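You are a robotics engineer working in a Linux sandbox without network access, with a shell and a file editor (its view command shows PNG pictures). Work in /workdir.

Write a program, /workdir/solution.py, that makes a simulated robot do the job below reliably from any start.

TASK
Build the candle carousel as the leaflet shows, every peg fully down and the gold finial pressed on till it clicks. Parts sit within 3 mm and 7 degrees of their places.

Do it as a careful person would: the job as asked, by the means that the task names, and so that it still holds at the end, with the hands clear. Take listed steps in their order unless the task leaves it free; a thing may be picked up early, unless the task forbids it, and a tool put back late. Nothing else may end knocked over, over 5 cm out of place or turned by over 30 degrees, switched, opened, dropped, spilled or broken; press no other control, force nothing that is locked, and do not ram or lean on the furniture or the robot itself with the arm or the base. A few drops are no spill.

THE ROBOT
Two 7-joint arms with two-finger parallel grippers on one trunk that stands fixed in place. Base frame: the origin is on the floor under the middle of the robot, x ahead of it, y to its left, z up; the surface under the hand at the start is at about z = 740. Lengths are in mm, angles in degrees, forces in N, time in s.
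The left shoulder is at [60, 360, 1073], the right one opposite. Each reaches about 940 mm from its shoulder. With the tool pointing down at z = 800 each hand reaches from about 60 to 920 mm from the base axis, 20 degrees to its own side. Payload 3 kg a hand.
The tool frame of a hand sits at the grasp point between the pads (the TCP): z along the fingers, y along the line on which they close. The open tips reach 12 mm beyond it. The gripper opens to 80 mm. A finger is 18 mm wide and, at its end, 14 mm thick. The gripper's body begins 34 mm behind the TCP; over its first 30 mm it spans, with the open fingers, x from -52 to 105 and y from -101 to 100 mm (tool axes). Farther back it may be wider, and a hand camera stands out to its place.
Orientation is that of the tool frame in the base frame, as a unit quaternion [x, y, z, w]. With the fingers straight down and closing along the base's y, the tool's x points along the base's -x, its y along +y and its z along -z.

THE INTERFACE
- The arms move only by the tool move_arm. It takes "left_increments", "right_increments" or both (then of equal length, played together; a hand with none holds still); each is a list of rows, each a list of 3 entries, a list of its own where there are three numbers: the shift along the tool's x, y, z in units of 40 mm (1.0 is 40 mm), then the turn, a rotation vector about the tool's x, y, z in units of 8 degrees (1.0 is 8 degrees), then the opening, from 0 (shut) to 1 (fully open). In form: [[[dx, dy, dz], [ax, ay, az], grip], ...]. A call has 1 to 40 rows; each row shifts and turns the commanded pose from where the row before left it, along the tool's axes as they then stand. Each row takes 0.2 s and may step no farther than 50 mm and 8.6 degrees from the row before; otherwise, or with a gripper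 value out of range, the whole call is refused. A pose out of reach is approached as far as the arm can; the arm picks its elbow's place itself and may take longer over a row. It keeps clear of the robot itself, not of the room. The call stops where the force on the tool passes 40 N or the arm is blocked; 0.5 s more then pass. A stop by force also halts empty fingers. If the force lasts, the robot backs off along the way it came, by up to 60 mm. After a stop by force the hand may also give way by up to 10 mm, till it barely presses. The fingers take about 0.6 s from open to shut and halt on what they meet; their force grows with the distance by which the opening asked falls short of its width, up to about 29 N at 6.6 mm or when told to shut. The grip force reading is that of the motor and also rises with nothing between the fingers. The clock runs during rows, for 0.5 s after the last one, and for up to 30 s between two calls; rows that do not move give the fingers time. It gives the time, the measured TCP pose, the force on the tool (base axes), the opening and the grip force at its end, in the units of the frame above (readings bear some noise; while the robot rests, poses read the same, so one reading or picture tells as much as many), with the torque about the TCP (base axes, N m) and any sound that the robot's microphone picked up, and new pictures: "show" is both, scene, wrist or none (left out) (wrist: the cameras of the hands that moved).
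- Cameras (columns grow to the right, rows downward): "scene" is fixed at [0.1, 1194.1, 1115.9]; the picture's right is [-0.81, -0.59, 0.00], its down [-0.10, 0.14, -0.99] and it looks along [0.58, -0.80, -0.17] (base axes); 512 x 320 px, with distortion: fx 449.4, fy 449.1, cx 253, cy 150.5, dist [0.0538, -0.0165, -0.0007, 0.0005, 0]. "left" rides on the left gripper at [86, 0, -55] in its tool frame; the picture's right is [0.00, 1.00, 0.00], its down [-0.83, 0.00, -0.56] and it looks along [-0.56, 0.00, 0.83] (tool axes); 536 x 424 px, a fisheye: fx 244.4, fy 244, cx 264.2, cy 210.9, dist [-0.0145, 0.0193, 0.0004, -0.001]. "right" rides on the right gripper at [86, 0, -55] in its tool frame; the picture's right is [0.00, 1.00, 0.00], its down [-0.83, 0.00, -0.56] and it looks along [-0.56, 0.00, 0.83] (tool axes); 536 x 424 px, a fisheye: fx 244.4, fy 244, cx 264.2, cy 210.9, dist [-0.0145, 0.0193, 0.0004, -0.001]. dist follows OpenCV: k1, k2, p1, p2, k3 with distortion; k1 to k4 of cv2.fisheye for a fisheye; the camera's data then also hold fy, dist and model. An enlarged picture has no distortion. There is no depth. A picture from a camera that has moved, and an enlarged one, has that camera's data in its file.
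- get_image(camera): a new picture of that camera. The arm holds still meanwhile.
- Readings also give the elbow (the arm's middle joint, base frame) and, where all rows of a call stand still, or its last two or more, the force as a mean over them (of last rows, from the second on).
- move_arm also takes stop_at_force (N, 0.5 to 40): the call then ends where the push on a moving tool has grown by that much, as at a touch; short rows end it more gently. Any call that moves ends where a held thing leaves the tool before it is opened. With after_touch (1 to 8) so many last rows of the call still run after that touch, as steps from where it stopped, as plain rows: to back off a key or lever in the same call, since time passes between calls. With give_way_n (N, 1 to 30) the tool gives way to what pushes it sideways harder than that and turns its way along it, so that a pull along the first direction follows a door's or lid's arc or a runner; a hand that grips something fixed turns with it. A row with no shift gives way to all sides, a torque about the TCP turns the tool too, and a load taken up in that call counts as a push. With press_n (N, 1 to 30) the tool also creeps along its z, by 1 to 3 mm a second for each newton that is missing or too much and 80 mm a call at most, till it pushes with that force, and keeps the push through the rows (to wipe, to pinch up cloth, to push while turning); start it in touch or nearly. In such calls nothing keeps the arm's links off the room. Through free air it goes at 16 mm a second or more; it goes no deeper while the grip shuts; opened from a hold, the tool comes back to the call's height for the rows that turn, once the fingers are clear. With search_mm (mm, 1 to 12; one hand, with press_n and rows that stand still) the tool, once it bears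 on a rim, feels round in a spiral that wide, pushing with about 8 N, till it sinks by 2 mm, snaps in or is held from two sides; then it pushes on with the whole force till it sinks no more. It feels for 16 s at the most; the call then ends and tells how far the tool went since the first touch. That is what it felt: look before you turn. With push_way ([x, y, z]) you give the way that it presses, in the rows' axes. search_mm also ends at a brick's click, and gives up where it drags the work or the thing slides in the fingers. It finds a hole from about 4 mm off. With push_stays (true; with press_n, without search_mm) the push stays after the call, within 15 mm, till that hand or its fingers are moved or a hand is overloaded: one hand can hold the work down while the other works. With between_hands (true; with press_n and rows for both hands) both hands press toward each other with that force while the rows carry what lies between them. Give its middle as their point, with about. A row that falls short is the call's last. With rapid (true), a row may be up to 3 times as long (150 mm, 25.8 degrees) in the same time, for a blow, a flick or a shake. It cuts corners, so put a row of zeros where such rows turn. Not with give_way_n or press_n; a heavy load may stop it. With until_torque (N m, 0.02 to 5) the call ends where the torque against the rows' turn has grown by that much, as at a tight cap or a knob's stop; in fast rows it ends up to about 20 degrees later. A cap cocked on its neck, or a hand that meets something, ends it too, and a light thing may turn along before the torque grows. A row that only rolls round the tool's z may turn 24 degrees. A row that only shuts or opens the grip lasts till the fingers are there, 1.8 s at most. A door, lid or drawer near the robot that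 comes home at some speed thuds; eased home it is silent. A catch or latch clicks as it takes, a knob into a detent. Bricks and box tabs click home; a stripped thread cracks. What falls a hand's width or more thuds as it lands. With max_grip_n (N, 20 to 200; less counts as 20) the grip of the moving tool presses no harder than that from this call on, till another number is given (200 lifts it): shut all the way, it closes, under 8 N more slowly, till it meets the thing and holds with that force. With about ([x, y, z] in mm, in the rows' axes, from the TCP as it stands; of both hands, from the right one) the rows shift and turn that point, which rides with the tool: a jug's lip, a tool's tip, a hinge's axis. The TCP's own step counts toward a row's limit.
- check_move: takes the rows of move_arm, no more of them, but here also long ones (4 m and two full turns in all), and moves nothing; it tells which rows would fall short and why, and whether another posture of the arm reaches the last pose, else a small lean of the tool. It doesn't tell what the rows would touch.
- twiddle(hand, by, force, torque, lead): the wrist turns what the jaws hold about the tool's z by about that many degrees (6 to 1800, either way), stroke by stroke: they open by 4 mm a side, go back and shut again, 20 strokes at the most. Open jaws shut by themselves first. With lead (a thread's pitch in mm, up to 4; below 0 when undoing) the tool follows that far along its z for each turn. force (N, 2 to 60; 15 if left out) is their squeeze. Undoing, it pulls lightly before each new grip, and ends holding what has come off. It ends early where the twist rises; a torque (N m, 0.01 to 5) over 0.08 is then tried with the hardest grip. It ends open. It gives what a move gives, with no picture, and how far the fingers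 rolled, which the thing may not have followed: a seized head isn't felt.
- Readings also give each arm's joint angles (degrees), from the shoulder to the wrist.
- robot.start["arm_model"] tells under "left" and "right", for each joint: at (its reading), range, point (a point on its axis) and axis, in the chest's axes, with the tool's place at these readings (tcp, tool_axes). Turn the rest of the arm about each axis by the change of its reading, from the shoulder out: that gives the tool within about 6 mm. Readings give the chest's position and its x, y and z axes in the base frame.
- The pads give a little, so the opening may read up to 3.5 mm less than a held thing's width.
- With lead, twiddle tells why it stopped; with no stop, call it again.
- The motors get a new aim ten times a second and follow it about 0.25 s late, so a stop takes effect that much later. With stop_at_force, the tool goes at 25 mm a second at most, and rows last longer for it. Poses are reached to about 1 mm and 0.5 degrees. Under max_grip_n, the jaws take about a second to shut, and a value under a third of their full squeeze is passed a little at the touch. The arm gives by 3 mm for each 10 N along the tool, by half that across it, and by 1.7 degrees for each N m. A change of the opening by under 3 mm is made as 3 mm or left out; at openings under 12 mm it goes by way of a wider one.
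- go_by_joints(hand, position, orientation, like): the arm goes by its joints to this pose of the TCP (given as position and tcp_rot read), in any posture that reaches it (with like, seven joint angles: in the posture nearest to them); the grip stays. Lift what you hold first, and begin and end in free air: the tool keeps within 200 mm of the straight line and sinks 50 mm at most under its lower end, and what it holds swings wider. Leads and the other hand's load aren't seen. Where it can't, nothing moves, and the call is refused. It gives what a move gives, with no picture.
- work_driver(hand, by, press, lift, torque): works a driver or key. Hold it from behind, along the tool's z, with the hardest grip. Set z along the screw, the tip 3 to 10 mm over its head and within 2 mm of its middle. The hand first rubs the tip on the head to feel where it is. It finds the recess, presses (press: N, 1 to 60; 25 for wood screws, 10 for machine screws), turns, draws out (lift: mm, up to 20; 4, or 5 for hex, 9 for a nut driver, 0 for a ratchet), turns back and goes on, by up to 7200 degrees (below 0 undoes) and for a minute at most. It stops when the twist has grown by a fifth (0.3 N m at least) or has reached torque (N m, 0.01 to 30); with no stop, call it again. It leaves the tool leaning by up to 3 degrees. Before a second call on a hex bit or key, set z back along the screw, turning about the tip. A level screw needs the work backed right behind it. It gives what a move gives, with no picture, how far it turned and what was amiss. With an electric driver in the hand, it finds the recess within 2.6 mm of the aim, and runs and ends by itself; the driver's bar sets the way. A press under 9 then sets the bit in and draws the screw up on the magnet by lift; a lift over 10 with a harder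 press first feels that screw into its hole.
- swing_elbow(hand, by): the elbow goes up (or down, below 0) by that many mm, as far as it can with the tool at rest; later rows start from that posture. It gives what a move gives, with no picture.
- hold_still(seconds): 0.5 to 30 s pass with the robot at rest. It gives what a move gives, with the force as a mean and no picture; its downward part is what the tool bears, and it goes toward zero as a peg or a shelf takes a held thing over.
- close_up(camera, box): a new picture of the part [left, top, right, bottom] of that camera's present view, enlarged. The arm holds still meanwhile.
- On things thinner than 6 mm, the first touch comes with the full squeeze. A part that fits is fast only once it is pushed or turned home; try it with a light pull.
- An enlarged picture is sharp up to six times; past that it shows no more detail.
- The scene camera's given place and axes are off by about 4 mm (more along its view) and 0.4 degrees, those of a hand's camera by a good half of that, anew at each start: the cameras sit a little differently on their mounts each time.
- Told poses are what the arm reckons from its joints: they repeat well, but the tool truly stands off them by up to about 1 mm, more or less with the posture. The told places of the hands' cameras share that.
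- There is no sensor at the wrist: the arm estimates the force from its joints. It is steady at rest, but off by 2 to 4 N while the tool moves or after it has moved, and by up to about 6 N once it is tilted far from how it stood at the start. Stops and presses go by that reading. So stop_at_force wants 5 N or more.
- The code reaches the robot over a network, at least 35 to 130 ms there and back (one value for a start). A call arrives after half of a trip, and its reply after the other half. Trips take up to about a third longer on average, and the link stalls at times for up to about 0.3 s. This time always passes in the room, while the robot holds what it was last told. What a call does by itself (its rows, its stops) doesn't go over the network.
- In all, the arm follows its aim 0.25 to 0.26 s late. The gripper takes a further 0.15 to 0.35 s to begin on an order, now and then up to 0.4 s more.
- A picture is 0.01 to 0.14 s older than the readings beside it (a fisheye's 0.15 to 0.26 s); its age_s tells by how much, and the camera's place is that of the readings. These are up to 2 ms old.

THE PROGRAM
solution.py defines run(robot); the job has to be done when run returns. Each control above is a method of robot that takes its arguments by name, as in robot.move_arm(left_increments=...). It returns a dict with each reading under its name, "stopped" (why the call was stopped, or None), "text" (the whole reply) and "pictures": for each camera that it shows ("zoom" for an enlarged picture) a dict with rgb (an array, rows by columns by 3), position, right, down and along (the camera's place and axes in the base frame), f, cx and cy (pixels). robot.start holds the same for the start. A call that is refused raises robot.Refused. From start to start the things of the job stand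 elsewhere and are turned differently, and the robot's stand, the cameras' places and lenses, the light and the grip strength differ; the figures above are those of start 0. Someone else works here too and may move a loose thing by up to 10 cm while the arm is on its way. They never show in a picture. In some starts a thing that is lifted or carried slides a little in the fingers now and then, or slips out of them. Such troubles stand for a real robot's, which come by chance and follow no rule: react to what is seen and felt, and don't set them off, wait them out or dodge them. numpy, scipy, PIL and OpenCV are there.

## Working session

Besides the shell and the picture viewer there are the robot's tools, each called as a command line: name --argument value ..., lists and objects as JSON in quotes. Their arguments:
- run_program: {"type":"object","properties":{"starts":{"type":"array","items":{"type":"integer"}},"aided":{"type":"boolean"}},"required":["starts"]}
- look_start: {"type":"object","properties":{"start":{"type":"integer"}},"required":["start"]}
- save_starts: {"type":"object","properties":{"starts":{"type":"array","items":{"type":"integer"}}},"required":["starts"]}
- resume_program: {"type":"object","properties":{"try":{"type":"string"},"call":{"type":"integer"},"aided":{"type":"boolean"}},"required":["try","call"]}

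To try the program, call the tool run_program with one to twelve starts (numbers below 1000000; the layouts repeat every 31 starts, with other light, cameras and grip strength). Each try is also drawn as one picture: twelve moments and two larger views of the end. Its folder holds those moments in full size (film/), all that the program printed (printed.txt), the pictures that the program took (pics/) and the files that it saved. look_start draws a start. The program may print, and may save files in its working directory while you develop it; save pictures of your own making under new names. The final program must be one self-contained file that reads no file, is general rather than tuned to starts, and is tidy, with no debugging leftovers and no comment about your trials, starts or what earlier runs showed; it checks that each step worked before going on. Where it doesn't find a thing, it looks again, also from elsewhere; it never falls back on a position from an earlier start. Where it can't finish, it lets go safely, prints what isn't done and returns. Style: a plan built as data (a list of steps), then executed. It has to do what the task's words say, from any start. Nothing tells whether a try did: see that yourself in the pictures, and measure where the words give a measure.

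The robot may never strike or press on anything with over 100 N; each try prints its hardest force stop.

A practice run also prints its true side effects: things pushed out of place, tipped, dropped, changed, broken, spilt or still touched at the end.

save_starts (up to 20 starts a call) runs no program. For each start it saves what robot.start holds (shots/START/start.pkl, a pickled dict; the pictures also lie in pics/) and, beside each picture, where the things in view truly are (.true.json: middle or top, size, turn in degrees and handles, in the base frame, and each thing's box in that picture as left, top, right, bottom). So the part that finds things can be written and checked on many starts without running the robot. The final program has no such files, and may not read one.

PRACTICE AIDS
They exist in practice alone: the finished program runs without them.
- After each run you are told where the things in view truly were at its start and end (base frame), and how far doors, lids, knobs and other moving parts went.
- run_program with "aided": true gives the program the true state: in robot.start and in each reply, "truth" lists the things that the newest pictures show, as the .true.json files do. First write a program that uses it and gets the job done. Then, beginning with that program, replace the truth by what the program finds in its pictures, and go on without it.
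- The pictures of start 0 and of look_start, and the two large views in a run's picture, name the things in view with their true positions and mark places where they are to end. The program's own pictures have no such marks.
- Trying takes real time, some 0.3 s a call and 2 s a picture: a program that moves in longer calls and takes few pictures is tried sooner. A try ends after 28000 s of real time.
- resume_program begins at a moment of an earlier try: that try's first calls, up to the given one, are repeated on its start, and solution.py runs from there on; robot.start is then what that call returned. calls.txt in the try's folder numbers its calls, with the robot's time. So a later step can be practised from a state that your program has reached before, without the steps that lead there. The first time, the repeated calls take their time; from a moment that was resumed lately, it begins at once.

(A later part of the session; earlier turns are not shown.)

run_program --starts '[3,10,11]'

```text
start 3: the program ran to its end; ended at 1017 s after 813 calls; force stops 4, the hardest at 42 N; side effects: none; picture: runs/019_start3/film.png
truly, at the start (base frame, mm): carousel plinth middle [764.0, 139.0, 756.0], turned -85.0 degrees; carousel turntable middle [821.0, 549.0, 818.0], turned -113.0 degrees; carousel snowman middle [589.0, 441.0, 770.0], turned 3.0 degrees; carousel snowman middle [585.0, 572.0, 770.0], turned -47.0 degrees; carousel snowman middle [863.0, 344.0, 778.0], turned -64.0 degrees; carousel pillar middle [630.0, 540.0, 801.0], turned -90.0 degrees; carousel pillar middle [685.0, 540.0, 801.0], turned -90.0 degrees; carousel pillar middle [740.0, 540.0, 801.0], turned -90.0 degrees; carousel canopy middle [767.0, 398.0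, 760.0], turned -90.0 degrees; vane hub middle [828.0, -250.0, 764.0], turned 20.0 degrees; carousel vane middle [620.0, -99.0, 763.0], turned -90.0 degrees; carousel vane middle [670.0, -99.0, 763.0], turned -90.0 degrees; carousel vane middle [720.0, -99.0, 763.0], turned -90.0 degrees; carousel vane middle [770.0, -99.0, 763.0], turned -90.0 degrees; carousel vane middle [820.0, -99.0, 763.0], turned -90.0 degrees; carousel vane middle [870.0, -99.0, 763.0], turned -90.0 degrees
truly, at the end (base frame, mm): carousel plinth middle [640.0, 90.0, 756.0], turned -85.0 degrees; carousel turntable middle [640.0, 89.0, 818.0], turned 155.0 degrees; carousel snowman middle [653.0, 116.0, 793.0], turned -138.0 degrees; carousel snowman middle [657.0, 65.0, 793.0], turned -180.0 degrees; carousel snowman middle [611.0, 87.0, 793.0], turned -167.0 degrees; carousel pillar middle [611.0, 28.0, 800.0], turned -141.0 degrees; carousel pillar middle [708.0, 95.0, 800.0], turned -106.0 degrees; carousel pillar middle [602.0, 145.0, 800.0], turned -122.0 degrees; carousel canopy middle [658.0, 90.0, 844.0], turned -85.0 degrees; vane hub middle [640.0, 89.0, 885.0], turned 104.0 degrees; carousel vane middle [620.0, -99.0, 762.0], turned -90.0 degrees; carousel vane middle [670.0, -99.0, 762.0], turned -90.0 degrees; carousel vane middle [720.0, -99.0, 762.0], turned -90.0 degrees; carousel vane middle [770.0, -99.0, 762.0], turned -90.0 degrees; carousel vane middle [820.0, -99.0, 762.0], turned -90.0 degrees; carousel vane middle [870.0, -99.0, 762.0], turned -90.0 degrees
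there is no way to take a pillar.
the right hand did not get to its place.
the right hand did not get to its place.
the right hand did not get to its place.
the right hand did not get to its place.
the right hand did not get to its place.
the right hand did not get to its place.
the right hand did not get to its place.
the finial has shifted in the fingers.
the finial has shifted in the fingers.
the finial has shifted in the fingers.
the finial has shifted in the fingers.
the finial has shifted in the fingers.
the finial has shifted in the fingers.
the finial has shifted in the fingers.
Not set in: 1 x finial, 6 x vane.
built 12 real 2117

start 10: the program ran to its end; ended at 1503 s after 1125 calls; force stops 0; side effects: none; picture: runs/019_start10/film.png
truly, at the start (base frame, mm): carousel plinth middle [632.0, 19.0, 756.0], turned 138.0 degrees; carousel turntable middle [757.0, 457.0, 807.0], turned -178.0 degrees; carousel snowman middle [773.0, 275.0, 778.0], turned 24.0 degrees; carousel snowman middle [562.0, 269.0, 778.0], turned 109.0 degrees; carousel snowman middle [791.0, 227.0, 778.0], turned 93.0 degrees; carousel pillar middle [530.0, 390.0, 801.0], turned -90.0 degrees; carousel pillar middle [585.0, 390.0, 801.0], turned -90.0 degrees; carousel pillar middle [640.0, 390.0, 801.0], turned -90.0 degrees; carousel canopy middle [667.0, 248.0, 760.0], turned -90.0 degrees; vane hub middle [767.0, -391.0, 764.0], turned 116.0 degrees; carousel vane middle [507.0, -261.0, 763.0], turned -81.0 degrees; carousel vane middle [556.0, -254.0, 763.0], turned -81.0 degrees; carousel vane middle [522.0, -453.0, 750.0], turned 166.0 degrees; carousel vane middle [618.0, -190.0, 750.0], turned 90.0 degrees; carousel vane middle [705.0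, -232.0, 763.0], turned -81.0 degrees; carousel vane middle [754.0, -224.0, 763.0], turned -81.0 degrees
truly, at the end (base frame, mm): carousel plinth middle [630.0, 16.0, 756.0], turned 138.0 degrees; carousel turntable middle [630.0, 16.0, 818.0], turned 18.0 degrees; carousel snowman middle [650.0, 38.0, 793.0], turned -8.0 degrees; carousel snowman middle [601.0, 22.0, 793.0], turned 0.0 degrees; carousel snowman middle [640.0, -12.0, 793.0], turned -133.0 degrees; carousel pillar middle [609.0, 80.0, 800.0], turned -92.0 degrees; carousel pillar middle [585.0, -35.0, 800.0], turned -115.0 degrees; carousel pillar middle [697.0, 2.0, 800.0], turned -102.0 degrees; carousel canopy middle [648.0, 13.0, 844.0], turned -102.0 degrees; vane hub middle [651.0, 332.0, 764.0], turned -29.0 degrees; carousel vane middle [507.0, -262.0, 762.0], turned -81.0 degrees; carousel vane middle [718.0, -346.0, 754.0], turned -91.0 degrees; carousel vane middle [522.0, -453.0, 750.0], turned 166.0 degrees; carousel vane middle [618.0, -190.0, 750.0], turned 90.0 degrees; carousel vane middle [651.0, 264.0, 771.0], turned -89.0 degrees; carousel vane middle [754.0, -225.0, 762.0], turned -81.0 degrees
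the candle has shifted in the fingers.
the candle did not go in.
the vane is not fully in its seat.
the hub is not where it was.
the hub is not where it was.
the hub is not where it was.
the hub is not where it was.
the hub is not where it was.
the hub is not where it was.
the hub is not where it was.
the hub is not where it was.
the hub is not where it was.
the hub is not where it was.
the hub is not where it was.
the hub is not where it was.
the hub is not where it was.
Not set in: 6 x vane.
built 13 real 3082

start 11: the program ran to its end; ended at 802 s after 608 calls; force stops 0; side effects: none; picture: runs/019_start11/film.png
truly, at the start (base frame, mm): carousel plinth middle [778.0, -1.0, 756.0], turned 161.0 degrees; carousel turntable middle [890.0, 364.0, 810.0], turned -19.0 degrees; carousel snowman middle [730.0, 334.0, 759.0], turned -38.0 degrees; carousel snowman middle [843.0, 242.0, 778.0], turned -124.0 degrees; carousel snowman middle [703.0, 400.0, 778.0], turned -179.0 degrees; carousel pillar middle [597.0, 365.0, 801.0], turned -90.0 degrees; carousel pillar middle [652.0, 365.0, 801.0], turned -90.0 degrees; carousel pillar middle [707.0, 364.0, 801.0], turned -90.0 degrees; carousel canopy middle [733.0, 222.0, 760.0], turned -90.0 degrees; vane hub middle [837.0, -417.0, 764.0], turned -74.0 degrees; carousel vane middle [582.0, -277.0, 754.0], turned 92.0 degrees; carousel vane middle [656.0, -254.0, 763.0], turned -94.0 degrees; carousel vane middle [706.0, -258.0, 763.0], turned -94.0 degrees; carousel vane middle [607.0, -448.0, 749.0], turned -19.0 degrees; carousel vane middle [805.0, -266.0, 763.0], turned -94.0 degrees; carousel vane middle [855.0, -270.0, 763.0], turned -94.0 degrees
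truly, at the end (base frame, mm): carousel plinth middle [777.0, -1.0, 756.0], turned 160.0 degrees; carousel turntable middle [777.0, 0.0, 818.0], turned -82.0 degrees; carousel snowman middle [796.0, -24.0, 793.0], turned -164.0 degrees; carousel snowman middle [748.0, -5.0, 793.0], turned -40.0 degrees; carousel snowman middle [788.0, 28.0, 793.0], turned -172.0 degrees; carousel pillar middle [733.0, 51.0, 800.0], turned -71.0 degrees; carousel pillar middle [754.0, -65.0, 800.0], turned 44.0 degrees; carousel pillar middle [740.0, 480.0, 748.0], turned -45.0 degrees; carousel canopy middle [733.0, 222.0, 760.0], turned -90.0 degrees; vane hub middle [837.0, -417.0, 764.0], turned -74.0 degrees; carousel vane middle [582.0, -277.0, 754.0], turned 92.0 degrees; carousel vane middle [656.0, -254.0, 763.0], turned -94.0 degrees; carousel vane middle [706.0, -258.0, 763.0], turned -94.0 degrees; carousel vane middle [607.0, -448.0, 749.0], turned -19.0 degrees; carousel vane middle [805.0, -266.0, 763.0], turned -94.0 degrees; carousel vane middle [855.0, -270.0, 763.0], turned -94.0 degrees
the fingers missed the plinth.
the fingers missed the plinth.
the fingers missed a snowman.
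a snowman is not where it was.
a pillar is not where it was.
a part slipped out of the left hand.
Not set in: 1 x pillar, 3 x candle, 1 x canopy, 1 x hub, 1 x finial, 6 x vane.
built 6 real 1341
```

```bash
cd /workdir; grep '^1' runs/019_start3/log.txt | grep -v ' found ' | cut -c3-170 | head -190
```

```text
CP 0 survey   real 0
    calibrate pads 0.76 [ 2.8 -2.6 -3.1] [-0.  0. -0.]
    calibrate pads 0.80 [-0.3  0.8 -3.1] [-0.1 -0.   0. ]
    True leaflet 0.53 [926.  174.8 737.3] [-0.2  0.1 -3.2]
    True left tray 0.39 [744.3 450.6 740.2] [-0.1 -0.   0.3]
    True right tray 0.39 [ 745.4 -158.9  740.7] [0.  0.1 0. ]
    True plinth 0.47 [764.1 139.3 740.8] [ 0.4 -0.   6.1]
    correct right tray 0.46 [ 746.6 -158.5  740.5] [0.3 0.3 0.2]
    True hub 0.80 [ 829.9 -248.3  747.5] [ 0.1 -0.1 79.5]
    True finial 0.59 [ 758.6 -304.5  747. ] [-64.7  32.2  87.9]
    True candle 0.62 [ 681.6 -218.3  749. ] [ 0.2 -0.1 -0.7]
    True candle 0.59 [ 631.4 -219.3  749. ] [0.1 0.1 6.6]
    True candle 0.53 [ 731.6 -218.5  748.3] [ 0.1 -0.  -4. ]
    True vane 0.68 [821.8 -47.8 764.3] [  2.3   2.7 -90.1]
    True vane 0.66 [771.5 -47.9 764.6] [  2.5   2.7 -90.1]
    True vane 0.65 [721.4 -48.1 764.8] [  2.5   2.6 -90.1]
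    True vane 0.63 [671.3 -48.4 764.9] [  2.3   2.8 -90.2]
    True vane 0.63 [621.2 -48.4 765.3] [  2.5   2.6 -89.8]
    True vane 0.57 [872.1 -48.1 764. ] [  2.4   2.5 -89.9]
    correct left tray 0.50 [745.7 450.5 740.3] [-0.2 -0.1  0.3]
    False turntable 0.02 [833.2 515.1 749.5] [-0.2  0.3 89.6]
    False turntable 0.02 [833.4 514.6 749.5] [-0.1 -0.1 27.7]
    False turntable 0.02 [833.2 520.1 749.2] [-0.2  0.  -3.5]
    False turntable 0.01 [833.5 518.2 749.2] [-0.2 -0.1 59.4]
    True turntable 0.65 [821.4 550.  748.7] [-0.4 -0.5 97.5]
    True pillar 0.51 [739.8 540.5 749.2] [-0.1 -0.1 -2.8]
    True pillar 0.41 [629.9 539.3 748.7] [-0.4 -0.1  1.1]
    True pillar 0.39 [684.8 540.4 748.9] [-0.1 -0.1 -2. ]
    True canopy 0.67 [750.7 398.4 756.7] [-0.1 -0.2  0.5]
    True snowman 0.45 [588.8 440.4 739.7] [ 0.2  0.7 -3.4]
    True snowman 0.45 [865.3 345.  749.1] [-0.1 -2.1 -9.9]
    True snowman 0.40 [585.5 571.6 739.2] [ 0.3 -0.7 -9.5]
    correct plinth 0.64 [765.  139.5 741. ] [0.3 0.  5.4]
CP 53 draw_near   real 136
    base plinth 0.58 [-1.   0.1 -0.1] [-0.2 -0.2  0.1]
CP 66 fetch ['turntable']  real 165
    review turntable 0.81 [821.6 548.3 748. ] [-0.4  0.1 97.3]
CP 72 take  left turntable at [821. 548. 776.] tilt 15 twist 0 w6 firm True [  0.13  -0.5  123.93] real 178
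    grip w5.4 turntable 0.70 [ 0.4  0.1 -0.5] [-0.1 -0.2  0.1]
CP 79 set_in ['turntable'] [638.  90. 749.] tilt 15 blind 4.1 real 192
    grip w5.4 turntable 0.68 [-0.2 -0.  -0.1] [-0.   0.1 -0. ]
    base plinth 0.54 [-0.9 -0.6 -0.4] [-0.   0.2  0.1]
    down turntable -1.34 [ 0.7 -0.3 -1.3] [0. 0. 0.]
    pushed  turntable -1.14 [ 1.4 -0.6 -1.1] [0. 0. 0.]
    seated turntable 0.62 [ 0.3 -0.2 -0.6] [-0.1  0.3  0.1]
CP 92 fetch ['snowman']  real 227
    review snowman 0.55 [862.2 344.7 749.2] [ -0.2  -0.  -10.9]
    reach    left hand would fall short: row 16, 17, 18, 19, 20, 21, 22, 23 (row 16: joint 7 at its end (1 is at the shoulder); short by 8.0 mm and 8.0 degrees; another
  #101 t129.7 l n0 [ 566.4  474.3 1080.5] F[-0.3 -0.2  0.5] w39.2    JOINTS
    review snowman 0.72 [589.8 441.1 740.4] [-0.2 -0.6  0.8]
CP 107 take  left snowman at [589. 441. 773.] tilt 31 twist 0 w19 firm True [-4.    0.   43.73] real 258
    grip w18.4 snowman 0.55 [-1.5  0.4 -0.6] [0.5 2.  0.2]
CP 114 set_in ['snowman'] [650. 117. 763.] tilt 32 blind 0.0 real 271
    reach    left hand would fall short: row 23, 24, 25, 26, 27, 28, 29, 30, 31, 32, 33, 35 (row 23: joint 7 at its end (1 is at the shoulder); short by 11.0 mm and 8.0
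  #117 t149.0 l n0 [ 682.2   95.5 1080. ] F[-0.6  1.   0.4] w18.4    JOINTS
    grip w18.4 snowman 0.44 [ 0.3  0.3 -0.1] [ 0.4 -0.3 -0.3]
    base turntable 0.51 [0.8 0.4 0.2] [-0.1  0.1  0.2]
    down snowman -1.59 [-0.1  0.4 -1.6] [0. 0. 0.]
    pushed  snowman -2.09 [ 0.9  1.4 -2.1] [0. 0. 0.]
    seated snowman 0.57 [-0.7 -0.3  0.3] [-1.4  1.3  0. ]
CP 131 fetch ['snowman']  real 316
    review snowman 0.72 [584.3 570.2 740.7] [-1.   0.3 -0.8]
CP 137 take  left snowman at [584. 571. 773.] tilt 31 twist 0 w19 firm True [-7.    0.   43.73] real 328
    grip w18.4 snowman 0.57 [-1.1  0.3 -0.8] [0.4 1.7 0.3]
CP 144 set_in ['snowman'] [656.  66. 764.] tilt 32 blind 0.0 real 340
    grip w18.4 snowman 0.39 [ 0.1 -0.1 -0.1] [-0.1 -0.1  0. ]
    base turntable 0.42 [-0.1  1.9  0.1] [0.1 0.  1. ]
    down snowman -1.03 [ 1.3 -0.6 -1. ] [0. 0. 0.]
    pushed  snowman -1.73 [ 1.9 -1.1 -1.7] [0. 0. 0.]
    seated snowman 0.57 [1.  0.8 0.2] [ 1.  1. -0.]
CP 158 fetch ['snowman']  real 380
    review snowman 0.58 [862.8 345.6 748.9] [  1.8  -0.8 -10.6]
CP 165 take  left snowman at [862. 344. 781.] tilt 47 twist 0 w19 firm True [-7.41  0.   43.41] real 399
    grip w17.6 snowman 0.64 [ 2.  -0.5 -0.6] [-0.7  0.4  1.2]
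CP 172 set_in ['snowman'] [608.  89. 764.] tilt 45 blind 0.0 real 413
    grip w17.6 snowman 0.41 [-0.2 -0.1 -0.1] [-0.   0.3 -0.4]
    base turntable 0.34 [ 0.9 -1.8 -0.4] [-0.1  0.   3.1]
    down snowman 8.22 [ 0.4 -0.4  8.2] [0. 0. 0.]
    down snowman 7.82 [1.1 0.  7.8] [0. 0. 0.]
    down snowman 7.92 [0.7 1.3 7.9] [0. 0. 0.]
    down snowman 7.92 [-0.1  1.5  7.9] [0. 0. 0.]
    down snowman 7.62 [-1.6  0.1  7.6] [0. 0. 0.]
    down snowman 7.42 [-1.1 -1.   7.4] [0. 0. 0.]
    down snowman 7.32 [ 0.7 -1.3  7.3] [0. 0. 0.]
    grip w17.3 snowman 0.38 [-1.9  0.4  0.8] [0.6 2.9 5. ]
    base turntable 0.44 [ 0.4 -0.8 -0. ] [-0.1  0.  -1.5]
    down snowman -1.26 [-0.1 -0.1 -1.3] [0. 0. 0.]
    pushed  snowman -1.26 [-0.5 -0.  -1.3] [0. 0. 0.]
    seated snowman 0.46 [-0.1 -0.   0.3] [-0.  1. -0.]
CP 214 fetch ['pillar']  real 534
    review pillar 0.83 [628.8 539.6 749.5] [-0.2  0.2  5.7]
    review pillar 0.82 [739.  539.8 749.6] [-0.2  0.2 -3.8]
    review pillar 0.83 [684.  539.1 749.1] [ 0.1  0.1 -1.9]
    review pillar 0.86 [739.2 539.9 749.9] [-0.2  0.2 -1.8]
    review pillar 0.84 [629.1 539.3 749.4] [-0.   0.1  0.6]
    review pillar 0.82 [739.  537.9 748.4] [ 0.1  0.1 -8.4]
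    review pillar 0.79 [628.8 539.2 749. ] [-0.5  0.4  4. ]
    review pillar 0.85 [739.  540.3 750. ] [ -0.2   0.2 -17. ]
    TROUBLE there is no way to take a pillar 0.00 [0. 0. 0.] [0. 0. 0.]
CP 262 fetch ['pillar']  real 616
    review pillar 0.85 [739.5 539.8 749.6] [ -0.1   0.  -17.4]
    review pillar 0.86 [628.8 539.7 748.9] [-0.   0.1  4.5]
CP 274 take  left pillar at [629. 540. 801.] tilt 15 twist 0 w17 firm True [-0.52  0.   86.93] real 638
    grip w16.2 pillar 0.69 [-0.9 -0.1 -0. ] [-0.1  0.5  0. ]
CP 283 set_in ['pillar'] [611.  28. 748.] tilt 16 blind 0.0 real 653
    grip w16.2 pillar 0.60 [ 0.1 -0.  -0. ] [ 0. -0. -0.]
    base plinth 0.39 [-1.   1.5  0.1] [ 0.1  0.2 -0.7]
    down pillar -0.70 [-0.4 -0.3 -0.7] [0. 0. 0.]
    pushed  pillar -0.80 [ 0.  -0.6 -0.8] [0. 0. 0.]
    seated pillar 0.70 [-0.4 -0.3 -0.1] [ 0.   0.2 -0. ]
CP 296 fetch ['pillar']  real 689
    review pillar 0.84 [739.3 539.9 749.8] [ -0.3   0.1 -22.9]
    review pillar 0.82 [683.5 539.3 748.6] [-0.1  0.1 -6. ]
CP 308 take  left pillar at [684. 539. 801.] tilt 0 twist 0 w17 firm True [-0.  0. 87.] real 712
    grip w15.8 pillar 0.69 [-1.4 -0.1 -0.3] [-0.   0.8 -0.1]
CP 317 set_in ['pillar'] [706.  97. 749.] tilt 1 blind 0.0 real 728
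    grip w15.8 pillar 0.60 [ 0.  -0.1 -0.1] [-0.1 -0.1 -0. ]
    base plinth 0.48 [-0.6 -0.4  0.1] [-0.1  0.1  0.2]
    down pillar -1.36 [-0.2  0.2 -1.4] [0. 0. 0.]
    pushed  pillar -1.36 [-0.  -0.1 -1.4] [0. 0. 0.]
    seated pillar 0.74 [0.2 0.3 0.2] [-0.1  0.3  0. ]
CP 330 fetch ['pillar']  real 762
    review pillar 0.83 [739.5 538.5 748.9] [ -0.    0.1 -18.1]
CP 336 take  left pillar at [740. 538. 801.] tilt 15 twist 0 w17 firm True [-0.52  0.   86.93] real 773
    grip w16.2 pillar 0.68 [-1.2  0.1 -0.1] [ 0.1  0.7 -0.1]
CP 343 set_in ['pillar'] [599. 146. 749.] tilt 16 blind 0.0 real 786
    grip w16.2 pillar 0.64 [ 0.1 -0.  -0. ] [-0.  -0.1 -0.2]
    base plinth 0.41 [ 0.9 -0.2 -0.6] [ 0.   0.2 -0.4]
    down pillar -0.65 [-0.1 -0.1 -0.6] [0. 0. 0.]
    pushed  pillar -0.65 [-0.  -0.4 -0.6] [0. 0. 0.]
    seated pillar 0.71 [-0.6  0.1  0.4] [-0.2  0.2  0. ]
CP 357 fetch ['candle']  real 825
    review candle 0.74 [ 679.4 -218.4  747.3] [  0.    0.4 -12.6]
    review candle 0.66 [ 630.5 -219.6  747.7] [-0.3 -0.1 -2.8]
CP 370 take  right candle at [ 630. -219.  775.] tilt 15 twist 0 w13 firm True [-0.52  0.   44.93] real 862
    grip w12.2 candle 0.53 [0.4 0.6 0.1] [ 0.8 -0.5 -0. ]
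CP 377 set_in ['candle'] [681.  29. 760.] tilt 14 blind 0.0 real 876
    grip w12.2 candle 0.45 [-0.4 -0.1  0.1] [-0.1  0.4 -0.2]
    base plinth 0.51 [ 0.6  1.4 -0. ] [-0.   0.   0.3]
    down candle -0.17 [-0.1 -0.1 -0.2] [0. 0. 0.]
    pushed  candle -0.27 [-0.  -0.1 -0.3] [0. 0. 0.]
    seated candle 0.62 [ 0.8 -0.1  1. ] [ 1.8  1.4 -0. ]
CP 391 fetch ['candle']  real 914
    review candle 0.72 [ 730.5 -219.9  747.8] [-0.4 -0.2 -3.9]
CP 397 take  right candle at [ 730. -220.  775.] tilt 0 twist 0 w13 firm True [-0.  0. 45.] real 926
    grip w12.2 candle 0.57 [0.3 0.3 0.2] [ 0.3 -0.4  0. ]
CP 404 set_in ['candle'] [566.  85. 760.] tilt 1 blind 0.0 real 941
    grip w12.2 candle 0.53 [-0.2 -0.2  0. ] [-0.2  0.2  0. ]
    base plinth 0.50 [1.5 0.5 0.1] [ 0.2 -0.   0.1]
    down candle -0.25 [ 0.2 -0.5 -0.3] [0. 0. 0.]
    pushed  candle -0.25 [ 0.3 -0.3 -0.3] [0. 0. 0.]
    seated candle 0.69 [-0.3  0.5  0.9] [ 0.3 -1.1 -0. ]
CP 419 fetch ['candle']  real 982
    review candle 0.69 [ 680.2 -218.3  747.1] [ -0.1  -0.7 -28.9]
CP 428 take  left candle at [ 681. -219.  774.] tilt 31 twist 0 w13 firm True [-4.    0.   44.73] real 1006
    grip w11.9 candle 0.57 [-1.3 -0.8 -0.1] [-1.   1.6 -0.1]
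CP 435 set_in ['candle'] [672. 159. 760.] tilt 32 blind 0.0 real 1018
    grip w11.9 candle 0.52 [-0.7  0.1 -0. ] [0.1 0.8 0.6]
    base plinth 0.36 [-2.9 -1.4 -0.4] [-0.   0.3 -0.3]
    down candle -0.95 [ 0.5  0.4 -0.9] [0. 0. 0.]
    pushed  candle -0.85 [ 0.7  0.4 -0.8] [0. 0. 0.]
    seated candle 0.66 [ 0.6  0.  -0.1] [-1.5  1.5  0. ]
CP 449 fetch ['canopy']  real 1056
    review canopy 0.70 [749.4 398.8 754.3] [0.7 0.3 0.4]
CP 455 take  left canopy at [749. 399. 758.] tilt 1 twist 0 w25 firm True [44.  0. 11.] real 1066
    grip w24.1 canopy 0.67 [-0.8 -0.1  0.3] [-0.6 -0.2 -0.1]
CP 462 set_in ['canopy'] [638.  91. 840.] tilt 1 blind 4.2 real 1080
    grip w24.1 canopy 0.69 [-0.  0. -0.] [ 0. -0. -0.]
    base plinth 0.26 [ 2.2  0.8 -0.3] [ 0.  -0.1  0.2]
    down canopy -1.14 [-0.2  0.4 -1.1] [0. 0. 0.]
    pushed  canopy -1.14 [ 0.3  0.5 -1.1] [0. 0. 0.]
    seated canopy 0.70 [ 0.   0.6 -0.2] [ 0.2  0.1 -0.1]
CP 475 fetch ['hub']  real 1131
    review hub 0.66 [ 827.4 -249.7  747.1] [ 0.1  0.1 79.8]
CP 484 take  right hub at [ 828. -249.  758.] tilt 0 twist 0 w56 firm True [-0.  0. 17.] real 1153
    grip w54.7 hub 0.84 [-0.7 -0.   0.6] [-0.1 -0.2 -0.1]
CP 493 set_in ['hub'] [640.  92. 869.] tilt 0 blind 0.0 real 1172
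    reach    right hand would fall short: row 12, 13, 14, 15 (row 12: joint 1 at its end (1 is at the shoulder); short by 15.0 mm and 1.0 degrees; another posture of th
    reach    right hand would fall short: row 8, 9, 10, 11, 12 (row 8: joint 1 at its end (1 is at the shoulder); short by 31.0 mm and 3.0 degrees; another posture of t
    TROUBLE the right hand did not get to its place 0.00 [0. 0. 0.] [0. 0. 0.]
CP 498 set_in ['hub'] [640.  92. 869.] tilt 0 blind 0.0 real 1182
    reach    right hand would fall short: row 9, 10, 11 (row 9: joint 1 at its end (1 is at the shoulder); short by 14.0 mm and 1.0 degrees; another posture of the arm 
    reach    right hand would fall short: row 9, 10, 11 (row 9: joint 1 at its end (1 is at the shoulder); short by 8.0 mm and 0.0 degrees; another posture of the arm r
    TROUBLE the right hand did not get to its place 0.00 [0. 0. 0.] [0. 0. 0.]
CP 503 set_in ['hub'] [640.  92. 869.] tilt 0 blind 0.0 real 1187
    reach    right hand would fall short: row 12, 13 (row 12: joint 1 at its end (1 is at the shoulder); short by 24.0 mm and 5.0 degrees; another posture of the arm re
    reach    right hand would fall short: row 12, 13 (row 12: joint 1 at its end (1 is at the shoulder); short by 25.0 mm and 5.0 degrees; another posture of the arm re
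    TROUBLE the right hand did not get to its place 0.00 [0. 0. 0.] [0. 0. 0.]
CP 508 set_in ['hub'] [640.  92. 869.] tilt 0 blind 0.0 real 1191
    reach    right hand would fall short: row 14, 15, 16 (row 14: joint 1 at its end (1 is at the shoulder); short by 8.0 mm and 2.0 degrees; another posture of the arm
```

```bash
cd /workdir; grep '^1' runs/019_start3/log.txt | grep -v ' found ' | cut -c3-230 | tail -n +195 | grep -v 'reach\|TROUBLE the right' | head -60; grep -n 'F\[' runs/019_start3/log.txt | awk -F'F\\[' '{print}' | grep -i 'force\|blocked' | grep -v stop_at | cut -c1-250 | head; sed -n '/CP 493/,/CP 503/p' runs/019_start3/log.txt | cut -c1-330
```

```text
CP 518 set_in ['hub'] [640.  92. 869.] tilt 0 blind 0.0 real 1199
CP 523 set_in ['hub'] [640.  92. 869.] tilt 0 blind 0.0 real 1203
CP 528 set_in ['hub'] [640.  92. 869.] tilt 0 blind 0.0 real 1206
  #531 t638.9 r n0 [ 622.9   57.9 1079.4] F[ 2.5 -2.7  0.1] w54.7    JOINTS
    grip w54.7 hub 0.80 [-0.  -0.   0.1] [0.1 0.  0.2]
    base plinth 0.42 [-0.6 -0.3 -0.2] [-0.1  0.2 -0.1]
    down hub 0.44 [ 0.8 -0.2  0.4] [0. 0. 0.]
    pushed  hub 0.24 [1.6 0.3 0.2] [0. 0. 0.]
    seated hub 0.86 [ 0.6  0.5 -0.2] [-0.1  0.  -0.1]
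CP 544 fetch ['finial']  real 1269
    review finial 0.70 [ 757.8 -305.6  749.1] [-62.9  30.   86.7]
CP 550 take  right finial at [ 751. -290.  758.] tilt 18 twist 0 w20 firm True [-4.41  0.   26.41] real 1280
    grip w19.4 finial 0.66 [-1.4 -0.9  0.5] [-2.3  0.2 -1.8]
CP 557 set_in ['finial'] [640.  91. 893.] tilt 45 blind 0.0 real 1292
    grip w19.4 finial 0.47 [-0.2  0.   0. ] [ 0.1 -0.  -0.2]
    base hub 0.79 [0.8 1.3 0.5] [ 0.  -0.   0.1]
    down finial 9.43 [1.3 0.4 9.4] [0. 0. 0.]
    pushed  finial -8.07 [ 0.2  8.1 -8.1] [0. 0. 0.]
    grip w19.4 finial 0.23 [-19.   -0.5  12.1] [-0.4 63.1  2.6]
    base hub 0.79 [ 0.1 -0.3  0.1] [ 0.1 -0.   0.7]
    TROUBLE the finial has shifted in the fingers 0.00 [0. 0. 0.] [0. 0. 0.]
CP 575 lay_down  [ 720. -379.  753.] z [0.   0.99 0.1 ] real 1354
CP 581 fetch ['finial']  real 1368
    review finial 0.75 [ 720.7 -382.4  749.3] [-63.1  63.1  71.8]
CP 587 take  right finial at [ 721. -363.  752.] tilt 37 twist 0 w20 firm True [-7.41  0.   26.41] real 1379
    grip w19.1 finial 0.55 [-2.9  0.1 -0.9] [-0.   5.6 -0.3]
CP 594 set_in ['finial'] [641.  92. 894.] tilt 51 blind 0.2 real 1394
    grip w19.1 finial 0.50 [1.5 0.1 0.1] [ 0.6 -3.6 -2.6]
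    base hub 0.80 [0.5 0.  0. ] [ 0.1 -0.   0. ]
    down finial 9.47 [ 1.  -0.3  9.5] [0. 0. 0.]
    pushed  finial -12.33 [  2.3   1.8 -12.3] [0. 0. 0.]
    grip w15.1 finial 0.27 [-15.   -0.8  16.6] [-1.2 43.8  3.3]
    base hub 0.76 [-0.1  0.1 -0.1] [ 0.1 -0.   0.3]
    TROUBLE the finial has shifted in the fingers 0.00 [0. 0. 0.] [0. 0. 0.]
CP 613 lay_down  [ 734. -374.  753.] z [-0.7  0.7  0.1] real 1457
CP 620 fetch ['finial']  real 1480
    review finial 0.40 [ 731.1 -364.1  747.3] [-83.9  36.9 110.5]
    again finial 0.68 [ 730.5 -363.6  748.6] [-91.2  38.7 101.9]
CP 626 take  right finial at [ 718. -349.  751.] tilt 38 twist 0 w20 firm True [-7.41  0.   26.41] real 1492
    grip w19.4 finial 0.58 [-3.9 -0.2 -0.2] [-0.5  3.9  4. ]
CP 633 set_in ['finial'] [641.  92. 894.] tilt 49 blind 0.1 real 1507
    grip w19.4 finial 0.50 [0.7 0.  0.2] [ 0.2 -1.6 -0.5]
    base hub 0.82 [0.2 0.1 0.2] [ 0.1 -0.1  0.1]
    down finial 9.24 [0.  0.2 9.2] [0. 0. 0.]
    pushed  finial -9.56 [ 2.2  9.  -9.6] [0. 0. 0.]
    grip w19.4 finial 0.22 [-17.3   0.2  12.9] [ 1.4 62.4 -0.5]
    base hub 0.80 [-0.2 -0.2  0.1] [ 0.1 -0.   2.9]
    TROUBLE the finial has shifted in the fingers 0.00 [0. 0. 0.] [0. 0. 0.]
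CP 652 lay_down  [ 720. -379.  753.] z [0.   0.99 0.1 ] real 1586
CP 658 fetch ['finial']  real 1605
    review finial 0.79 [ 718.9 -385.5  749.5] [-63.7  61.8  69.3]
CP 664 take  right finial at [ 719. -366.  752.] tilt 37 twist 0 w20 firm True [-7.41  0.   26.41] real 1617
    grip w19.4 finial 0.48 [-1.1  0.1 -0.5] [0.1 2.6 0.1]
CP 671 set_in ['finial'] [641.  92. 894.] tilt 48 blind 0.1 real 1633
    grip w19.4 finial 0.35 [-0.1 -0.2 -0.2] [-0.3  0.3 -0.2]
    base hub 0.81 [-1.  -0.3 -0.2] [ 0.1 -0.  -0.1]
    down finial 10.06 [-0.2 -0.4 10.1] [0. 0. 0.]
    pushed  finial -11.74 [  1.4   2.2 -11.7] [0. 0. 0.]
    grip w15.1 finial 0.15 [-5.5  0.  15.3] [ 0.1 -7.6  2.2]
    base hub 0.63 [-0.1 -0.4  0.1] [ 0.1 -0.1 -0.5]
1 CP 493 set_in ['hub'] [640.  92. 869.] tilt 0 blind 0.0 real 1172
1     reach    right hand would fall short: row 12, 13, 14, 15 (row 12: joint 1 at its end (1 is at the shoulder); short by 15.0 mm and 1.0 degrees; another posture of the arm reaches the last pose) 0.00 [620.2 123.9 948.9] [  54.2 -171.4   -0. ]
2   #495 t624.5 r n6 [ 820.  -250.2 1078.6] F[ 0.5 -0.9  0.3] w54.7   
1   REFUSED go_by_joints it found no way there; nothing moved
1   REFUSED go_by_joints it found no way there; nothing moved
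1     reach    right hand would fall short: row 8, 9, 10, 11, 12 (row 8: joint 1 at its end (1 is at the shoulder); short by 31.0 mm and 3.0 degrees; another posture of the arm reaches the last pose) 0.00 [620.2 123.9 948.9] [  54.2 -171.4   -0. ]
1     TROUBLE the right hand did not get to its place 0.00 [0. 0. 0.] [0. 0. 0.]
1 CP 498 set_in ['hub'] [640.  92. 869.] tilt 0 blind 0.0 real 1182
1     reach    right hand would fall short: row 9, 10, 11 (row 9: joint 1 at its end (1 is at the shoulder); short by 14.0 mm and 1.0 degrees; another posture of the arm reaches the last pose) 0.00 [602.3  90.3 948.9] [ 132.6 -121.4    0.2]
2   #500 t625.7 r n1 [ 820.3 -249.7 1078.2] F[ 0.9 -1.4  0.2] w54.7   
1   REFUSED go_by_joints it found no way there; nothing moved
1   REFUSED go_by_joints it found no way there; nothing moved
1     reach    right hand would fall short: row 9, 10, 11 (row 9: joint 1 at its end (1 is at the shoulder); short by 8.0 mm and 0.0 degrees; another posture of the arm reaches the last pose) 0.00 [602.3  90.3 948.9] [ 132.6 -121.4    0.2]
1     TROUBLE the right hand did not get to its place 0.00 [0. 0. 0.] [0. 0. 0.]
1 CP 503 set_in ['hub'] [640.  92. 869.] tilt 0 blind 0.0 real 1187
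```

```bash
cd /workdir; grep '^1' runs/019_start10/log.txt | cut -c3-150 | sed -n '/candle.*real/,$p' | grep -v ' False \| True ' | head -150
```

```text
CP 265 fetch ['candle']  real 703
    review candle 0.72 [ 535.1 -379.   747. ] [-0.1  0.2 -2.9]
    grip w12.2 candle 0.54 [0.5 0.5 0.3] [ 0.6 -0.7 -0. ]
CP 281 set_in ['candle'] [655. -51. 761.] tilt 14 blind 0.0 real 748
    grip w12.2 candle 0.48 [-0.5 -0.3  0.3] [-0.4  0.6 -0. ]
    base plinth 0.49 [ 1.   0.2 -1.4] [ 0.1 -0.  -0.3]
    down candle -0.81 [ 1.  -0.3 -0.8] [0. 0. 0.]
    pushed  candle -0.91 [ 1.2 -0.1 -0.9] [0. 0. 0.]
    seated candle 0.66 [0.9 2.4 0.4] [5.3 1.1 8.6]
CP 296 fetch ['candle']  real 791
    review candle 0.82 [ 634.  -364.3  747. ] [-0.3  0.1  6. ]
    grip w12.2 candle 0.56 [-0.1  0.1 -0.1] [0.1 0.  0. ]
CP 309 set_in ['candle'] [561.  35. 759.] tilt 0 blind 0.0 real 822
    grip w12.2 candle 0.53 [-0.1 -0.1 -0.1] [-0.1  0.1  0. ]
    base plinth 0.42 [-0.1 -0.8 -0.6] [-0.  -0.   0.5]
    down candle -0.27 [-0.   0.2 -0.3] [0. 0. 0.]
    pushed  candle -0.27 [-0.1  0.1 -0.3] [0. 0. 0.]
    seated candle 0.69 [-0.5  0.5  0.8] [-0.4 -1.3  0. ]
CP 323 fetch ['candle']  real 866
    review candle 0.77 [ 584.5 -371.3  747. ] [-0.   0.5  8.4]
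    grip w12.1 candle 0.53 [-0.8 -0.1  0.4] [-0.2  1.2 -0.1]
CP 338 set_in ['candle'] [682.  74. 759.] tilt 14 blind 0.1 real 892
    reach    right hand would fall short: row 20, 21 (row 20: joint 1 at its end (1 is at the shoulder); short by 25.0 mm and 7.0 degrees; another p
  #341 t495.3 r n0 [ 650.2   53.9 1079.5] F[-1.1 -1.5 -0.5] w12.2    JOINTS
    grip w12.2 candle 0.60 [-0.7 -0.   1.8] [-0.1 -1.4  2.2]
    base plinth 0.42 [-0.3  0.6  0.3] [-0.1 -0.1 -0.3]
    TROUBLE the candle has shifted in the fingers 0.00 [0. 0. 0.] [0. 0. 0.]
CP 347 lay_down  [ 705. -515.  742.] z [ 0.18 -0.19  0.96] real 925
CP 353 fetch ['candle']  real 945
    review candle 0.29 [ 714.9 -522.5  742.6] [ -1.7  -2.3 107.6]
    again candle 0.73 [ 750.7 -556.8  745.7] [-100.2   35.7   99.7]
    grip w11.5 candle 0.60 [ 1.1  0.2 -0.2] [ 0.2 -1.  -0.2]
CP 368 lay_down  [ 691. -501.  747.] z [ 0.71 -0.71  0.  ] real 978
CP 374 fetch ['candle']  real 998
    review candle 0.75 [ 690.7 -499.8  745.7] [101.7 -37.6  97.8]
    grip w11.9 candle 0.53 [ 2.2 -0.  -0.5] [-0.1 -2.8 -0.4]
CP 387 lay_down  [ 729. -539.  747.] z [-0.71  0.71  0.  ] real 1027
CP 393 fetch ['candle']  real 1045
    review candle 0.78 [ 729.2 -538.8  745.9] [-35.7 -83.5 -34.3]
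    grip w11.9 candle 0.59 [ 1.  -0.2 -0.6] [-0.3 -0.6 -1.7]
CP 406 lay_down  [ 729. -539.  751.] z [-0.71  0.71  0.  ] real 1071
CP 410 fetch ['candle']  real 1081
    review candle 0.78 [ 730.2 -538.8  745.6] [-32.1 -85.6 -37.7]
    grip w11.9 candle 0.64 [2.  0.3 0.6] [ 0.4 -0.1 -1.5]
CP 421 lay_down  [ 691. -501.  747.] z [ 0.71 -0.71  0.  ] real 1106
CP 427 fetch ['candle']  real 1130
    review candle 0.75 [ 690.8 -499.3  745.9] [101.4 -37.1  96.5]
    grip w11.9 candle 0.63 [-2.7 -0.2 -1. ] [-0.4  0.6  3.8]
CP 440 lay_down  [ 691. -501.  751.] z [ 0.71 -0.71  0.  ] real 1162
CP 444 fetch ['candle']  real 1173
    review candle 0.68 [ 691.1 -500.4  745.3] [ 35.3  84.6 -35. ]
    grip w11.5 candle 0.60 [ 4.3 -0.  -1.5] [ 0.1 -1.1 -9.9]
CP 459 lay_down  [ 691. -501.  751.] z [ 0.71 -0.71  0.  ] real 1200
CP 463 fetch ['candle']  real 1210
    review candle 0.68 [ 690.7 -499.9  745.7] [101.3 -29.8  92.7]
    grip w11.9 candle 0.46 [-2.4 -0.3 -0.3] [-0.4  2.8  0.3]
CP 478 lay_down  [ 729. -539.  747.] z [-0.71  0.71  0.  ] real 1233
CP 484 fetch ['candle']  real 1253
    review candle 0.79 [ 728.1 -537.8  745.8] [-100.1   36.8   97.8]
    grip w11.9 candle 0.62 [1.6 0.3 0. ] [ 0.4 -0.7 -4. ]
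CP 497 lay_down  [ 729. -539.  751.] z [-0.71  0.71  0.  ] real 1280
CP 501 fetch ['candle']  real 1290
    review candle 0.80 [ 729.5 -537.7  746.1] [-37.  -82.4 -33.3]
    grip w11.5 candle 0.62 [ 0.9 -0.4 -1.2] [-0.8 -0.3 -1.4]
CP 512 lay_down  [ 691. -501.  747.] z [ 0.71 -0.71  0.  ] real 1312
CP 518 fetch ['candle']  real 1332
    review candle 0.75 [ 688.1 -502.8  746.7] [102.4 -40.1  99.4]
    grip w11.5 candle 0.55 [-1.2 -0.2 -0.3] [-0.2  1.4 -0.4]
CP 531 lay_down  [ 710. -548.  747.] z [0. 1. 0.] real 1360
CP 537 fetch ['candle']  real 1377
    review candle 0.76 [ 709.8 -546.8  746.7] [-72.5  65.9  65.1]
    grip w11.9 candle 0.64 [-1.8  0.1 -1.8] [ 0.1  0.4 -0.4]
CP 548 lay_down  [ 710. -548.  747.] z [0. 1. 0.] real 1398
CP 553 fetch ['candle']  real 1409
    review candle 0.74 [ 710.2 -545.1  745.8] [-68.4  71.7  71.3]
    grip w11.9 candle 0.55 [-0.1 -0.   0.3] [-0.   1.7  0.1]
CP 564 hand_over   real 1432
    grip w11.9 candle 0.65 [ 4.5  0.1 -3.6] [-0.  -3.1  7.6]
    meeting candle 0.52 [0.6 1.  0.3] [-0.7  1.2 -1.2]
    grip w12.2 candle 0.51 [ 0.9 -0.4 -1.7] [-1.5 -2.2  9.7]
CP 580 set_in ['candle'] [682.  75. 759.] tilt 12 blind 0.0 real 1481
    grip w12.2 candle 0.46 [-3.5  3.1  4. ] [ 2.5  2.9 -1.1]
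    base plinth 0.38 [0.2 0.2 1.4] [0.1 0.1 0.6]
    down candle 3.94 [0.6 0.4 3.9] [0. 0. 0.]
    down candle 3.84 [0.9 0.3 3.8] [0. 0. 0.]
    down candle 4.04 [0.9 0.3 4. ] [0. 0. 0.]
    down candle 3.84 [-0.7  1.1  3.8] [0. 0. 0.]
    down candle 3.84 [-1.   0.8  3.8] [0. 0. 0.]
    down candle 3.74 [-1.1 -1.3  3.7] [0. 0. 0.]
    down candle 3.74 [ 0.7 -1.5  3.7] [0. 0. 0.]
    grip w12.2 candle 0.42 [-0.1 -0.2  0. ] [-0.3  0.1  0. ]
    base plinth 0.44 [-0.7 -1.7  0.7] [ 0.1  0.  -0.2]
    down candle 3.21 [0.4 0.2 3.2] [0. 0. 0.]
    down candle 3.11 [0.6 0.2 3.1] [0. 0. 0.]
    down candle 3.21 [1.3 0.6 3.2] [0. 0. 0.]
    down candle 3.41 [-0.6  1.5  3.4] [0. 0. 0.]
    down candle 3.31 [-1.2  0.1  3.3] [0. 0. 0.]
    down candle 3.21 [-0.9 -1.2  3.2] [0. 0. 0.]
    down candle 3.11 [ 0.  -1.5  3.1] [0. 0. 0.]
    TROUBLE the candle did not go in 0.00 [0. 0. 0.] [0. 0. 0.]
CP 639 lay_down  [710. 508. 742.] z [ 0.   -0.28  0.96] real 1728
CP 646 fetch ['candle']  real 1756
    review candle 0.15 [708.6 508.6 740.3] [ -0.2  16.7 -79.8]
    again candle 0.85 [707.1 472.7 747.2] [-61.9  76.4  72.9]
    grip w11.5 candle 0.66 [0.  0.2 2.1] [ 0.2  0.6 -4.1]
CP 661 set_in ['candle'] [681.  74. 761.] tilt 74 blind 5.2 real 1786
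    grip w11.5 candle 0.56 [ 0.1 -0.  -0. ] [-0.  -0.1  0.1]
    base plinth 0.29 [-1.4 -1.5  0.3] [ 0.1 -0.3  0.1]
    down candle -0.03 [ 0.7 -0.1 -0. ] [0. 0. 0.]
    pushed  candle -0.03 [ 0.9 -0.1 -0. ] [0. 0. 0.]
    seated candle 0.73 [0.2 0.2 0.1] [0.  0.3 0. ]
CP 675 fetch ['canopy']  real 1829
    review canopy 0.67 [650.5 249.  756.4] [-0.3  0.2  0.3]
    grip w24.5 canopy 0.75 [-0.4 -0.4 -0.3] [ 0.2 -0.2  0.5]
CP 688 set_in ['canopy'] [631.  17. 841.] tilt 0 blind 4.2 real 1855
    grip w24.5 canopy 0.74 [-0.   0.  -0.1] [ 0.  0. -0.]
    base plinth 0.33 [ 0.3 -0.1 -0.4] [-0.   0.1 -0.1]
    down canopy -1.27 [ 0.5 -0.5 -1.3] [0. 0. 0.]
    pushed  canopy -1.37 [ 0.9 -0.6 -1.4] [0. 0. 0.]
    seated canopy 0.73 [ 1.1 -0.1 -0.5] [0.1 0.3 0.1]
CP 701 fetch ['hub']  real 1900
    review hub 0.92 [ 767.2 -390.3  747.4] [-0.3 -0.1 56.2]
    grip w54.7 hub 0.85 [-0.4 -0.   0.4] [-0.2  0.  -0.3]
CP 719 set_in ['hub'] [631.  17. 871.] tilt 0 blind 0.0 real 1940
    grip w54.7 hub 0.84 [-0. -0.  0.] [0.  0.1 0.1]
    base plinth 0.45 [ 0.1 -1.1 -0.8] [-0.2  0.1 -0.4]
    down hub -1.79 [ 0.2  0.1 -1.8] [0. 0. 0.]
    pushed  hub -1.69 [ 0.7  0.2 -1.7] [0. 0. 0.]
    seated hub 0.85 [ 0.1  0.8 -2. ] [-0.2  0.   0.1]
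CP 732 fetch ['finial']  real 1982
    review finial 0.68 [ 670.3 -305.2  757.3] [  84.3   57.6 -108.1]
    grip w19.4 finial 0.65 [ 0.1 -0.2  0.6] [-0.3 -0.7 -0.3]
CP 745 set_in ['finial'] [631.  15. 894.] tilt 44 blind 0.0 real 2012
    grip w19.4 finial 0.48 [-0.4  0.1 -0. ] [0.2 0.7 0.2]
    base hub 0.82 [-0.1  0.8 -1.4] [-0.1 -0.   0.1]
    down finial 1.75 [0.7 0.1 1.7] [0. 0. 0.]
  #757 t1106.6 r n9 [636.9  10.7 915.5] F[-0.3 -2.8 21. ] w20.0 {'stop_at_force': 34}  heard=snap
  #758 t1108.4 r n6 [637.7   9.8 908. ] F[-1.7 -5.4 30.8] w15.1 {'stop_at_force': 34}  heard=pop
    pushed snappop finial -11.05 [  2.8  -0.4 -11.1] [0. 0. 0.]
    seated finial 0.54 [ 1.  -0.3  1.8] [ 1.3  0.7 -0. ]
CP 761 fetch ['vane']  real 2091
    review vane 0.77 [ 697.7 -181.9  764.9] [  2.7   2.9 -81.4]
    grip w8.3 vane 0.59 [ 0.6 -0.2 -0.6] [-0.2 -2.1  0.4]
CP 776 set_in ['vane'] [649.  22. 893.] tilt 2 blind 0.0 real 2129
    grip w8.3 vane 0.58 [ 0.1  0.  -0. ] [-0.3 -0.2 -0.2]
    base hub 0.64 [ 0.6  0.  -0.8] [-0.1  0.   1.9]
    down vane -0.17 [ 0.4  0.8 -0.2] [0. 0. 0.]
    pushed  vane -4.67 [ 2.5  1.7 -4.7] [0. 0. 0.]
    seated vane 0.55 [1.1 0.6 4.1] [-4.5  6.4  0.6]
    TROUBLE the vane is not fully in its seat 0.00 [0. 0. 0.] [0. 0. 0.]
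```

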